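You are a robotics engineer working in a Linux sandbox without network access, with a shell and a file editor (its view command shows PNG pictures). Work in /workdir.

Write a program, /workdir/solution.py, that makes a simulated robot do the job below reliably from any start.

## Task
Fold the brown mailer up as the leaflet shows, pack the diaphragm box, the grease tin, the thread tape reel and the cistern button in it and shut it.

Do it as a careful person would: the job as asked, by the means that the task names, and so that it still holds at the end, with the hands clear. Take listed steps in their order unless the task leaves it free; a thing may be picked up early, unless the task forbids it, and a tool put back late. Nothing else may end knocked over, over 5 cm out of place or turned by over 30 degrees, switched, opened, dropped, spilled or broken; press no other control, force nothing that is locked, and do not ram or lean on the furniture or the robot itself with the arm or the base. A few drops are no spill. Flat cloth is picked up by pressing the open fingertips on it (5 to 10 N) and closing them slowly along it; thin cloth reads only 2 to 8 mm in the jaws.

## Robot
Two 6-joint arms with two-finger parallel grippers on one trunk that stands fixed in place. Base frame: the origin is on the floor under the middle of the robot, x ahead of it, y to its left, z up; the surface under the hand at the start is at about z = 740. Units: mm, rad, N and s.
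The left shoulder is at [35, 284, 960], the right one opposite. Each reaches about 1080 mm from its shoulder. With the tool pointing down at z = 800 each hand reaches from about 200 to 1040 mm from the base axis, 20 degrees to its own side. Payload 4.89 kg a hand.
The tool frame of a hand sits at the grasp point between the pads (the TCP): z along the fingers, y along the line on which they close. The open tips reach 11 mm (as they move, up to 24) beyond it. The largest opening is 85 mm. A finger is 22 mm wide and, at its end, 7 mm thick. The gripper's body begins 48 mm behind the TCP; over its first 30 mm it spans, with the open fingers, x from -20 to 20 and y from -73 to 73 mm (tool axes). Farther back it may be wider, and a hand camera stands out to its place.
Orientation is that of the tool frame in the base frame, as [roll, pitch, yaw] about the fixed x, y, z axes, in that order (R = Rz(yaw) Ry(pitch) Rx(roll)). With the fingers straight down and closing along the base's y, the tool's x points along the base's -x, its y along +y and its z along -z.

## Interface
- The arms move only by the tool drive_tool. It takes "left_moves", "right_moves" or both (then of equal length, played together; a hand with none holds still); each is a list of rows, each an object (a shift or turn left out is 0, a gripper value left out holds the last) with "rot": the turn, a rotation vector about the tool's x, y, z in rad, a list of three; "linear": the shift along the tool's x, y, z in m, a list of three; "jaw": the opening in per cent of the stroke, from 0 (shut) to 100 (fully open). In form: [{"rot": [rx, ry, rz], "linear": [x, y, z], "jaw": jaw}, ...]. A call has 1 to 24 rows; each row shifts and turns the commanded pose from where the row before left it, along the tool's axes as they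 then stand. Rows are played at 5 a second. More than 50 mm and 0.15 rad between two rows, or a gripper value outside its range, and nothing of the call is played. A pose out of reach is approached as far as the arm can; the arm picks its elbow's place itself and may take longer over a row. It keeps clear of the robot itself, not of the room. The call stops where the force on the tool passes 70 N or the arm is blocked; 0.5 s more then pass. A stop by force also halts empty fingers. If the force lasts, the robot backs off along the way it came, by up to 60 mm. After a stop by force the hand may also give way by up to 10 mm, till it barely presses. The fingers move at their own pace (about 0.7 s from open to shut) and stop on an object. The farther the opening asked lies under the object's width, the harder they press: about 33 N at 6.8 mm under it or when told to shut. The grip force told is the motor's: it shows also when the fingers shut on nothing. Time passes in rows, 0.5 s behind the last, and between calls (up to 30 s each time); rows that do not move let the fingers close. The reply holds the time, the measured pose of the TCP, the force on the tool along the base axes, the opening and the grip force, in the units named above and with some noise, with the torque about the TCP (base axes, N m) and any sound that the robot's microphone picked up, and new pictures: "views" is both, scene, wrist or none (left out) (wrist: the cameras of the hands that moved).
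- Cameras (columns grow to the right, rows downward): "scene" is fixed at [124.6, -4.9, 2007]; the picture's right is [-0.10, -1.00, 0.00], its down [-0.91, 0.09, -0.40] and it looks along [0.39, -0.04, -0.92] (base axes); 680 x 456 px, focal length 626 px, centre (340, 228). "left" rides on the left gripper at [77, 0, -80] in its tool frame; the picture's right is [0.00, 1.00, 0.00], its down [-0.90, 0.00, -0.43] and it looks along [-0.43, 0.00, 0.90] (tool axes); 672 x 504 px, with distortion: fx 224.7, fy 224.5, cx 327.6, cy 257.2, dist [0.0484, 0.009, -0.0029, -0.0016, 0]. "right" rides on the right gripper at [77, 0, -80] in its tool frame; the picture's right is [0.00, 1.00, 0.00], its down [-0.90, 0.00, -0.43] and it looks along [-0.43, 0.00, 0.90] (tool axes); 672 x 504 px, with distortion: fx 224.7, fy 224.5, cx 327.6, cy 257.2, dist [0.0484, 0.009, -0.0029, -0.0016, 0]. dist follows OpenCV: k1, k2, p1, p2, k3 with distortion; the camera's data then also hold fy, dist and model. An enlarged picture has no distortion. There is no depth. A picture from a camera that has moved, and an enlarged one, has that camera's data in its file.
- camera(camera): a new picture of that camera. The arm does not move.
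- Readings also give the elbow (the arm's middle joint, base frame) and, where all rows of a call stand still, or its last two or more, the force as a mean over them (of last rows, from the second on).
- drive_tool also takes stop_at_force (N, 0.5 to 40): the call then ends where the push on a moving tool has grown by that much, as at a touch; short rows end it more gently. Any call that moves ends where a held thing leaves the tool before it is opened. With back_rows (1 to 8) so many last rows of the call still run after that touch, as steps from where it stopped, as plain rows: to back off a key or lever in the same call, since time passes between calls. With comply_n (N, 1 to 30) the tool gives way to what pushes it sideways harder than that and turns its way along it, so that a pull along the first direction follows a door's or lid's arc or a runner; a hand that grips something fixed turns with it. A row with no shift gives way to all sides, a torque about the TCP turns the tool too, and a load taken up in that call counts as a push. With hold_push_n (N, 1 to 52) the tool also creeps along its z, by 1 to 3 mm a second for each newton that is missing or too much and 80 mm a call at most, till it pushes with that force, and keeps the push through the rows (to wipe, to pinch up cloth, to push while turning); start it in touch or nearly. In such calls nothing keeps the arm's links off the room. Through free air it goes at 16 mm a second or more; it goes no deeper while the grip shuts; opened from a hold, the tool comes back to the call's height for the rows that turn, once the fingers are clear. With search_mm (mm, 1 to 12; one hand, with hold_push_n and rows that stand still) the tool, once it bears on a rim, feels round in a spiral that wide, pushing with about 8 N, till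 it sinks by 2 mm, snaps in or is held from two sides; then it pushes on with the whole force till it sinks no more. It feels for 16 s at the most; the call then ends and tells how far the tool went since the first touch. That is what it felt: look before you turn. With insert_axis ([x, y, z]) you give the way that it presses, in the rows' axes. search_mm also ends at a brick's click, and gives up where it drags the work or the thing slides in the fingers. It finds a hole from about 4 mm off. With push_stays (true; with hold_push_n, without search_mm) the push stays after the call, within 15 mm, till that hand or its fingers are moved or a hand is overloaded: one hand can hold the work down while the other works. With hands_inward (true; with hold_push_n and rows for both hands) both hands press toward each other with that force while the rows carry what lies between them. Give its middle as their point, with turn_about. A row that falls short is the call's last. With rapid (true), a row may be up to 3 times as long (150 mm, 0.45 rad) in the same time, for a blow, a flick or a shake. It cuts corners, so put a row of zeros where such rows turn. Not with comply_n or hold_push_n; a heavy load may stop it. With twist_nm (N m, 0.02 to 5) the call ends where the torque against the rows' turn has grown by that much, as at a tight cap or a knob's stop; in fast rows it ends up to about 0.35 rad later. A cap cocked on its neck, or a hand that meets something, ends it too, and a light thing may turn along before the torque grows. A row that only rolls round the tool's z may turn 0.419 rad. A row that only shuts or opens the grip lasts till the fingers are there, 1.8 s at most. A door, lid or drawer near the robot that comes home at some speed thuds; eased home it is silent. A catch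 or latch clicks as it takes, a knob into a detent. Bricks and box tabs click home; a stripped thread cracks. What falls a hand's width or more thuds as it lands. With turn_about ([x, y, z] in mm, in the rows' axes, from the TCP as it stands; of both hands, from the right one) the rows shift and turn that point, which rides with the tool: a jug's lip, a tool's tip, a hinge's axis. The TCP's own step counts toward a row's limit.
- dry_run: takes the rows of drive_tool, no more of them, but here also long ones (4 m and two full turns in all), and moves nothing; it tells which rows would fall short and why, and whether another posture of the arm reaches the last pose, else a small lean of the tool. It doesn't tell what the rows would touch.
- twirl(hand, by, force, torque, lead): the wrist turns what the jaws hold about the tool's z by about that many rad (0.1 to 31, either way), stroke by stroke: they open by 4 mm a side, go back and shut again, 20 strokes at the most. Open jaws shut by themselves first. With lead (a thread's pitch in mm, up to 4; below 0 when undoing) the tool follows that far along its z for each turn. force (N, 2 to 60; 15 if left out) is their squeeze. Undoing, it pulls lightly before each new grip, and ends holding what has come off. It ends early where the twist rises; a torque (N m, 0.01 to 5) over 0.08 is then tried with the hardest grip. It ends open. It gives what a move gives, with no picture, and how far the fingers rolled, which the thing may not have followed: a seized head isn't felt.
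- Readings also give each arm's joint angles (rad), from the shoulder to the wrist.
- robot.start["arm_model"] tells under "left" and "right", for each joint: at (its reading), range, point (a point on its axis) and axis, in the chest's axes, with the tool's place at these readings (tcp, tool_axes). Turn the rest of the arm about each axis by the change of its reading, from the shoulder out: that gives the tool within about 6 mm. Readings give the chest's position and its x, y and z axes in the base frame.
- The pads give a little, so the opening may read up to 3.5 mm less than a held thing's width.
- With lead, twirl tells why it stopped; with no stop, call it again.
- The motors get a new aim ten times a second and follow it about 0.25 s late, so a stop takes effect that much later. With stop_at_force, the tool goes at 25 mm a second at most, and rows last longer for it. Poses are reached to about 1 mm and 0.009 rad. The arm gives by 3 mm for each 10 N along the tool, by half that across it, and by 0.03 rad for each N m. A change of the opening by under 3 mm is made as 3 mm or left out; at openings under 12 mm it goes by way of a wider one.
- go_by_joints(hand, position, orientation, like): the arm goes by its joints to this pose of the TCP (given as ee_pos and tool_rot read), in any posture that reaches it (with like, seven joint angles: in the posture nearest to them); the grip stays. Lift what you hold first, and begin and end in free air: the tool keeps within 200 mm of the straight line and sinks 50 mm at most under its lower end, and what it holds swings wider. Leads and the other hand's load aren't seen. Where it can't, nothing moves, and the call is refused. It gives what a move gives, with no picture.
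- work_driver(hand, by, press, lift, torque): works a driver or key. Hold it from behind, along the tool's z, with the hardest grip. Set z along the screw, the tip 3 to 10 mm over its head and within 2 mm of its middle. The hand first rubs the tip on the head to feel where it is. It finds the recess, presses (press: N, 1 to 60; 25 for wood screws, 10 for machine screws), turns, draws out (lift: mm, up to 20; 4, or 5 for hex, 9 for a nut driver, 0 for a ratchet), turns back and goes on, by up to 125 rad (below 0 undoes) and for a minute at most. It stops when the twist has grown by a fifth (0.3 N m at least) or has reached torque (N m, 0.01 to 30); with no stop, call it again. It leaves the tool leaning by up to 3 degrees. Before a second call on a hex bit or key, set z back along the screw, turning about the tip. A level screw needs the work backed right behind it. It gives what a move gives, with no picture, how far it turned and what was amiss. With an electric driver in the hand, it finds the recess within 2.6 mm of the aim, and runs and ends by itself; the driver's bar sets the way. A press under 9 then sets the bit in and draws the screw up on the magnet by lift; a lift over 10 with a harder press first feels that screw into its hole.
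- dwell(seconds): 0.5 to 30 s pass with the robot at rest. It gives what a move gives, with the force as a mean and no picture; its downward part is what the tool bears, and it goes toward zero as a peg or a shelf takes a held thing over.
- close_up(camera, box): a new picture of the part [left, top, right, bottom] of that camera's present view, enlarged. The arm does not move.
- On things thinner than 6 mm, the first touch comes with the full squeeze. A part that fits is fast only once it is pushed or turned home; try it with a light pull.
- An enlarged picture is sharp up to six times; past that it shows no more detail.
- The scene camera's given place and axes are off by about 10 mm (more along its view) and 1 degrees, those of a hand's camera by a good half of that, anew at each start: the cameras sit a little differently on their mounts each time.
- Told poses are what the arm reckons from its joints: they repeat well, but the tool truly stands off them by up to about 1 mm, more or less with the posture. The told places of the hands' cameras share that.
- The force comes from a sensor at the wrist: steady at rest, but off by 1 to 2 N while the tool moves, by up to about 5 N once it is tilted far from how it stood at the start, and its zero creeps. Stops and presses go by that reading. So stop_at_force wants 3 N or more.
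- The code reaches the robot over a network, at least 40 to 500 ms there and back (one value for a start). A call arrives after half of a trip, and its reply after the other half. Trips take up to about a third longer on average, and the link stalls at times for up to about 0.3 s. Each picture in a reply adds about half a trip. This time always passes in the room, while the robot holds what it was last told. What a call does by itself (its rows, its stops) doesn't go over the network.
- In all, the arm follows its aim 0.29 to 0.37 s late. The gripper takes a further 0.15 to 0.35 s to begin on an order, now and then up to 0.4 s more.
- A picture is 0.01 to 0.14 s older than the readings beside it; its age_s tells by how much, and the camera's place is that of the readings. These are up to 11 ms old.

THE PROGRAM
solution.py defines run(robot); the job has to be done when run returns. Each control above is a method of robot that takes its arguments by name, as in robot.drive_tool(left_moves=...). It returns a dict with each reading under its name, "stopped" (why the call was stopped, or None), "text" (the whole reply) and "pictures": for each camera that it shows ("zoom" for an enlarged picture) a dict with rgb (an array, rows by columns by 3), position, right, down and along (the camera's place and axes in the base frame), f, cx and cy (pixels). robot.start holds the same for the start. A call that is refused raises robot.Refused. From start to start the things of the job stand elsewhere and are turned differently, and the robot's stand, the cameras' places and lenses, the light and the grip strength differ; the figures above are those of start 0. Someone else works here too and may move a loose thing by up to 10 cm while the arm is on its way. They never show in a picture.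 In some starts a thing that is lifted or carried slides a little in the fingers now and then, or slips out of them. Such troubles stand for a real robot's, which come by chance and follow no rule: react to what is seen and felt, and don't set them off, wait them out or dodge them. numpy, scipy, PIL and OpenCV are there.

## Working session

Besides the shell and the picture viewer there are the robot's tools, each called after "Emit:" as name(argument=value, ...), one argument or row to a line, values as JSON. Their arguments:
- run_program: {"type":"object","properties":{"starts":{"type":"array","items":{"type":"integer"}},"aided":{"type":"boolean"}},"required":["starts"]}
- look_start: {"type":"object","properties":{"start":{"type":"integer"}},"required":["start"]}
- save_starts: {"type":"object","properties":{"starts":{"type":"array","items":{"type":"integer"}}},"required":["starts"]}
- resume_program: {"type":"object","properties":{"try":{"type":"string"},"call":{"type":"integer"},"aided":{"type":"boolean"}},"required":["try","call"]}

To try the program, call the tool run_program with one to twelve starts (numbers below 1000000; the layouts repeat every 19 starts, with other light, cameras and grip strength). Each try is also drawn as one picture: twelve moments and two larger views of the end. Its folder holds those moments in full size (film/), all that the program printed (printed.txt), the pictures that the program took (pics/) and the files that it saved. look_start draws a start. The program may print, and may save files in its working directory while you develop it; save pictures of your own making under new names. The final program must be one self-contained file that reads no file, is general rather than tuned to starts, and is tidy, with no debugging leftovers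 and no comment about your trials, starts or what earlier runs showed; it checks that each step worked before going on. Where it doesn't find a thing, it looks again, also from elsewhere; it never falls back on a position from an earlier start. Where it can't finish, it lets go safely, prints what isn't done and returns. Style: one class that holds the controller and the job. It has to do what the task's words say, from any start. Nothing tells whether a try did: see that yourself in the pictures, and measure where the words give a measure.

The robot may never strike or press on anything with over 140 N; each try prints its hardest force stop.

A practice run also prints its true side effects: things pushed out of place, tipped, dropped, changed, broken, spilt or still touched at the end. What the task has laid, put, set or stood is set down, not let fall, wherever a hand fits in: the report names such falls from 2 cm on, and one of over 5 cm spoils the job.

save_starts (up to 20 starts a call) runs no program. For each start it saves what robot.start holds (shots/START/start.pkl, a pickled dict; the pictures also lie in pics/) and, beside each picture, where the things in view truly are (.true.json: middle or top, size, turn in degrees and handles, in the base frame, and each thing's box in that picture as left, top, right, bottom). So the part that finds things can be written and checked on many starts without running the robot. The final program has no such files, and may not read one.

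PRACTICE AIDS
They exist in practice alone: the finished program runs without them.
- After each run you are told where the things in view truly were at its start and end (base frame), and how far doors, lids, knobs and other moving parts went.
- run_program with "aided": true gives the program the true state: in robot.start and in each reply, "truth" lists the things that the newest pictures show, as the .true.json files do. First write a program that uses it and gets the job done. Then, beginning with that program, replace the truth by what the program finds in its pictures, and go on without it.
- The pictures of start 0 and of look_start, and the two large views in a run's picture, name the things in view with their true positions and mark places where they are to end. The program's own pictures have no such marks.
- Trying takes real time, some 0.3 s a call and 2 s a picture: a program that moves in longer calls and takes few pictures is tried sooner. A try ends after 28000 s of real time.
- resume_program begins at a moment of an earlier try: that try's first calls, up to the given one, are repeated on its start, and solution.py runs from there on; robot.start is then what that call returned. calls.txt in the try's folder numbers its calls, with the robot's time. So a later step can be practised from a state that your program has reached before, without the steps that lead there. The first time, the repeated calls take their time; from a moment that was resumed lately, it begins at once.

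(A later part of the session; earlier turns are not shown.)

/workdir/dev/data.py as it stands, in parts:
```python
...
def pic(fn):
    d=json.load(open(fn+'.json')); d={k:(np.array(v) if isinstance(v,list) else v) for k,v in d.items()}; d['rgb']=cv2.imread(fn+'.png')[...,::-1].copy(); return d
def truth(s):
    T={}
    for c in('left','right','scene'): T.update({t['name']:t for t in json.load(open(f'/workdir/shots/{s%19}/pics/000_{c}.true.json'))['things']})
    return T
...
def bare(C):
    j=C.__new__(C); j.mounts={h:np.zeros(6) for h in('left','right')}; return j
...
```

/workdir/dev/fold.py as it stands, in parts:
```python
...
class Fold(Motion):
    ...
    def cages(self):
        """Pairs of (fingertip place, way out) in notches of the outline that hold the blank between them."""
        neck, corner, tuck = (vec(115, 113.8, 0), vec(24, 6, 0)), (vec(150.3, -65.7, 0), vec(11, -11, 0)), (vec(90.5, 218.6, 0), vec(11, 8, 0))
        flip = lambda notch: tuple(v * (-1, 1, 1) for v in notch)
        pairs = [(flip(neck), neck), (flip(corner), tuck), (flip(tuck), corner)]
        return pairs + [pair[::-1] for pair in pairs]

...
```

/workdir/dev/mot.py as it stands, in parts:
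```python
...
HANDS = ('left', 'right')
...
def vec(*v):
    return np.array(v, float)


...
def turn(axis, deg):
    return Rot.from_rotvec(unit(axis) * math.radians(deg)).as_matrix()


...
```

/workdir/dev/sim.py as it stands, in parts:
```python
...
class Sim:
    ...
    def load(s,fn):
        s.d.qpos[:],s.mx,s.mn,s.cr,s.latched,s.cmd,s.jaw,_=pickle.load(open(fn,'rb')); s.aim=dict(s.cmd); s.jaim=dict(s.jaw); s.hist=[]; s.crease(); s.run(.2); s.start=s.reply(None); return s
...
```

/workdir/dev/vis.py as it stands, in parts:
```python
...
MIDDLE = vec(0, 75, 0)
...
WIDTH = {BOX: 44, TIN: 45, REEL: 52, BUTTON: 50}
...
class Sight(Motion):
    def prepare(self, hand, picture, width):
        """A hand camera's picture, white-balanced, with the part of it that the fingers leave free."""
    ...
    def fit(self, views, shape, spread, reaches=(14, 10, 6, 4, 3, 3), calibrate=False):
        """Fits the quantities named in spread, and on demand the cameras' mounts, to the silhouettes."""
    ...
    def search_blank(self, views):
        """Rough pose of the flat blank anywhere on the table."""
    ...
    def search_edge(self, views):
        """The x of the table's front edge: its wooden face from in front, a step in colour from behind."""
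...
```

```bash
cd /workdir/dev; cat > v4.py <<'EOF'
from data import *; from vis import *; from fold import Fold
np.set_printoptions(precision=0,suppress=True,linewidth=200)
E={}
for s in range(19):
    j=bare(Sight); V=[j.prepare(h,pic(f'/workdir/shots/{s}/pics/000_{h}'),85) for h in HANDS]; T=truth(s); t=T['brown mailer']
    sh,q=j.search_blank(V); sh,q2=j.fit(V,sh,dict(x=50,y=50,yaw=20),calibrate=True)
    e,qe=j.search_edge(V); E[s]=round((e-20)/50)*50+20
    m=vec(*t['centre'])+turn(Z,t['yaw'])@MIDDLE; o=[]
    for pair in Fold.cages(None):
        P=[m+turn(Z,t['yaw'])@(n[0]+n[1]-MIDDLE) for n in pair]; l=P[0]-P[1]; sl=math.degrees(math.atan2(-l[0],l[1]))
        if abs(sl)<65: o.append(f"{sl:.0f}:{max(np.linalg.norm((p-(60,y,0))[:2]) for p,y in zip(P,(420,-420))):.0f}")
    print(s,f'edge {e:.0f} {qe:.2f} blank {q:.2f} {q2:.2f} mid',m[:2]-(E[s],0),t['yaw'],o,[(int(T[n]['centre'][0]-E[s]),int(T[n]['centre'][1])) if n in T else None for n in WIDTH],[n for n in T if 'mailer' not in n and n not in WIDTH])
print(E)
EOF
python3 v4.py
```

```text
0 edge 368 0.49 blank 0.82 0.98 mid [238.  19.] -104.0 ['-14:684', '35:736', '-63:795'] [(67, 273), (375, 180), (206, -262), (316, -256)] []
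1 edge 569 0.42 blank 0.71 0.95 mid [ 187. -250.] -106.0 ['-16:952', '33:815'] [(131, 196), (346, -53), (120, -480), (202, -492)] []
2 edge 414 0.23 blank 0.86 0.99 mid [211.  63.] -58.0 ['32:785', '-17:673'] [(220, 393), (127, 288), (162, -389), (276, -296)] []
3 edge 466 0.30 blank 0.72 0.98 mid [305.  99.] -12.0 ['29:906', '-53:867'] [(204, 349), (65, 202), (132, -330), (412, -295)] []
4 edge 417 0.41 blank 0.84 0.99 mid [240. -80.] 153.0 ['63:742', '14:642'] [(169, 301), (334, 149), (338, -356), (231, -330)] []
5 edge 422 0.66 blank 0.83 0.99 mid [248.  87.] 65.0 ['-25:654', '24:739'] [(91, 268), (253, 355), (364, -314), (344, -197)] []
6 edge 474 0.33 blank 0.70 0.97 mid [262. 128.] -76.0 ['14:861', '63:974', '-35:810'] [(363, 322), (71, 469), (118, -285), (98, -124)] []
7 edge 516 0.37 blank 0.61 0.98 mid [273.  67.] -115.0 ['-25:868', '24:891'] [(371, 319), (135, 376), (168, -238), (43, -119)] []
8 edge 568 0.39 blank 0.64 0.95 mid [ 135. -105.] 77.0 ['-13:738', '36:766', '-62:921'] [(426, 332), (222, 180), (74, -346), (243, -383)] []
9 edge 423 0.64 blank 0.87 0.97 mid [221.  73.] -69.0 ['21:772', '-28:714'] [(194, 321), (285, 270), (151, -238), (320, -180)] []
10 edge 520 0.34 blank 0.73 0.99 mid [171. 176.] 75.0 ['-15:727', '34:838', '-64:829'] [(244, 400), (137, 478), (51, -207), (267, -137)] []
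11 edge 422 0.53 blank 0.73 0.98 mid [267.  57.] -90.0 ['0:752', '49:864', '-49:821'] [(143, 340), (193, 461), (158, -212), (60, -148)] []
12 edge 422 0.29 blank 0.72 0.95 mid [260. -45.] -133.0 ['-43:845', '6:690'] [(275, 236), (153, 292), (162, -243), (287, -316)] []
13 edge 476 0.38 blank 0.76 1.00 mid [199. 148.] 90.0 ['-0:709', '49:863', '-49:769'] [(102, 350), (182, 369), (122, -140), (137, -253)] []
14 edge 425 0.32 blank 0.85 0.98 mid [190.  22.] -83.0 ['7:686', '56:799', '-42:743'] [(191, 294), (57, 226), (160, -389), (286, -204)] []
15 edge 470 0.29 blank 0.82 0.98 mid [129. 106.] 45.0 ['-45:633', '4:613'] [(118, 404), (297, 320), (266, -323), (275, -129)] []
16 edge 421 0.50 blank 0.83 0.98 mid [214.   2.] 153.0 ['63:749', '14:642'] [(324, 221), (184, 350), (366, -165), (268, -311)] []
17 edge 418 0.17 blank 0.80 0.98 mid [ 244. -184.] -128.0 ['-38:893', '11:699'] [(375, 137), (125, 195), (105, -441), (216, -421)] []
18 edge 518 0.47 blank 0.74 0.98 mid [209.  55.] -76.0 ['14:824', '63:937', '-35:824'] [(345, 408), (116, 511), (116, -249), (275, -183)] []
{0: 370, 1: 570, 2: 420, 3: 470, 4: 420, 5: 420, 6: 470, 7: 520, 8: 570, 9: 420, 10: 520, 11: 420, 12: 420, 13: 470, 14: 420, 15: 470, 16: 420, 17: 420, 18: 520}
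```

```bash
cd /workdir; grep -h -i "reach\|would meet\|left the tool\|blocked\|heard\|passed\|grew" runs/*/printed.txt runs/*/calls.txt | sed 's/[0-9.-]\+/N/g' | cut -c1-330 | sort | uniq -c | sort -rn | head -20; tail -3 runs/036_start18/calls.txt | cut -c1-300; python3 - <<'EOF'
import pickle
s=pickle.load(open('/workdir/shots/0/start.pkl','rb')); print(s.keys()); print({k:type(v).__name__ for k,v in s['pictures']['left'].items()})
import numpy as np
for n in range(19):
    s=pickle.load(open(f'/workdir/shots/{n}/start.pkl','rb')); print(n,np.int32(s['left_ee_pos']),np.int32(s['right_ee_pos']),np.round(s['left_tool_rot'],1),end=' ' if n%2==0 else '\n')
EOF
```

```text
      5   # N TEXT right hand out of reach, approached as far as the arm can: row N (row N: joint N at its end (N is at the shoulder); short by N mm and N rad)
      4   # N TEXT right hand out of reach, approached as far as the arm can: row N (row N: the arm would meet the robot's body; short by N mm and N rad)
      4    TEXT heard: click, click
      3   dry every row is in reach
      3    TEXT stopped in row N (left hand): the held thing left the tool; the commanded pose is now the measured one
      1 right hand out of reach, approached as far as the arm can: row N (row N: joint N at its end (N is at the shoulder); short by N mm and N rad)
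      1 dict_keys(['stopped', 'text', 'every row is in reach', 'truth', 'pictures'])
      1 ["right hand would fall short: row N (row N: the arm would meet the robot's body; short by N mm and N rad; no clear posture reaches the last pose ", "right hand would fall short: row N (row N: the arm would meet the robot's body; short by N mm and N rad; no clear posture reaches the last pose ", "right hand would fall short: row
      1 TROUBLE stopped in row N (right hand): the force on the tool passed its limit at N N (the readings are from after the stop); the commanded pose is now the measured one
      1 TROUBLE stopped in row N (left hand): the held thing left the tool; the commanded pose is now the measured one
      1    TEXT stops so far: N, the hardest at N N stopped in row N (right hand): the force on the tool passed its limit at N N (the readings are from after the stop); the commanded pose is now the measured one
      1    TEXT left hand out of reach, approached as far as the arm can: row N (row N: joint N at its end (N is at the shoulder); short by N mm and N rad)
213 391.7 s close_up
214 400.3 s dwell
215 400.3 s close_up
dict_keys(['stopped', 'text', 'clock', 'left_ee_pos', 'left_tool_rot', 'left_force', 'left_torque', 'left_grip_width', 'left_grasp_force', 'left_joint angles', 'left_elbow', 'right_ee_pos', 'right_tool_rot', 'right_force', 'right_torque', 'right_grip_width', 'right_grasp_force', 'right_joint angles', 'right_elbow', 'chest position', 'chest axes', 'pictures', 'arm_model'])
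{'position': 'ndarray', 'right': 'ndarray', 'down': 'ndarray', 'along': 'ndarray', 'f': 'float', 'cx': 'float', 'cy': 'float', 'fy': 'float', 'dist': 'ndarray', 'model': 'str', 'age_s': 'float', 'rgb': 'ndarray'}
0 [ 524  197 1049] [ 591 -194 1019] [ 3.1  0.  -3.1] 1 [ 556   61 1051] [ 649 -436 1065] [-3.1  0.   3.1]
2 [ 699  281 1019] [ 535 -165  995] [-3.1  0.  -3.1] 3 [627 326 996] [ 591 -315 1070] [-3.1  0.  -3.1]
4 [ 580  220 1006] [ 618 -384 1008] [-3.1  0.  -3.1] 5 [ 626  382 1031] [ 609 -227 1036] [ 3.1  0.  -3.1]
6 [657 423 995] [ 547 -119  982] [3.1 0.  3.1] 7 [ 529  303 1052] [ 549 -111 1077] [ 3.1  0.  -3.1]
8 [ 546  125 1036] [ 555 -311 1038] [ 3.1  0.  -3.1] 9 [ 603  336 1028] [ 611 -220  978] [3.1 0.  3.1]
10 [ 607  497 1012] [ 547 -117 1021] [3.1 0.  3.1] 11 [ 595  378 1063] [552 -94 991] [-3.1  0.   3.1]
12 [ 555  290 1002] [ 522 -201 1032] [ 3.1  0.  -3.1] 13 [ 626  449 1045] [ 596 -108 1031] [-3.1  0.   3.1]
14 [ 661  253 1023] [ 621 -233  992] [3.1 0.  3.1] 15 [ 626  273 1005] [ 622 -168 1055] [ 3.1  0.  -3.1]
16 [646 399 993] [ 628 -164 1049] [-3.1 -0.  -3.1] 17 [614  71 974] [ 530 -361 1040] [-3.1  0.  -3.1]
18 [ 567  288 1030] [ 673 -152  978] [3.1 0.  3.1] 
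```

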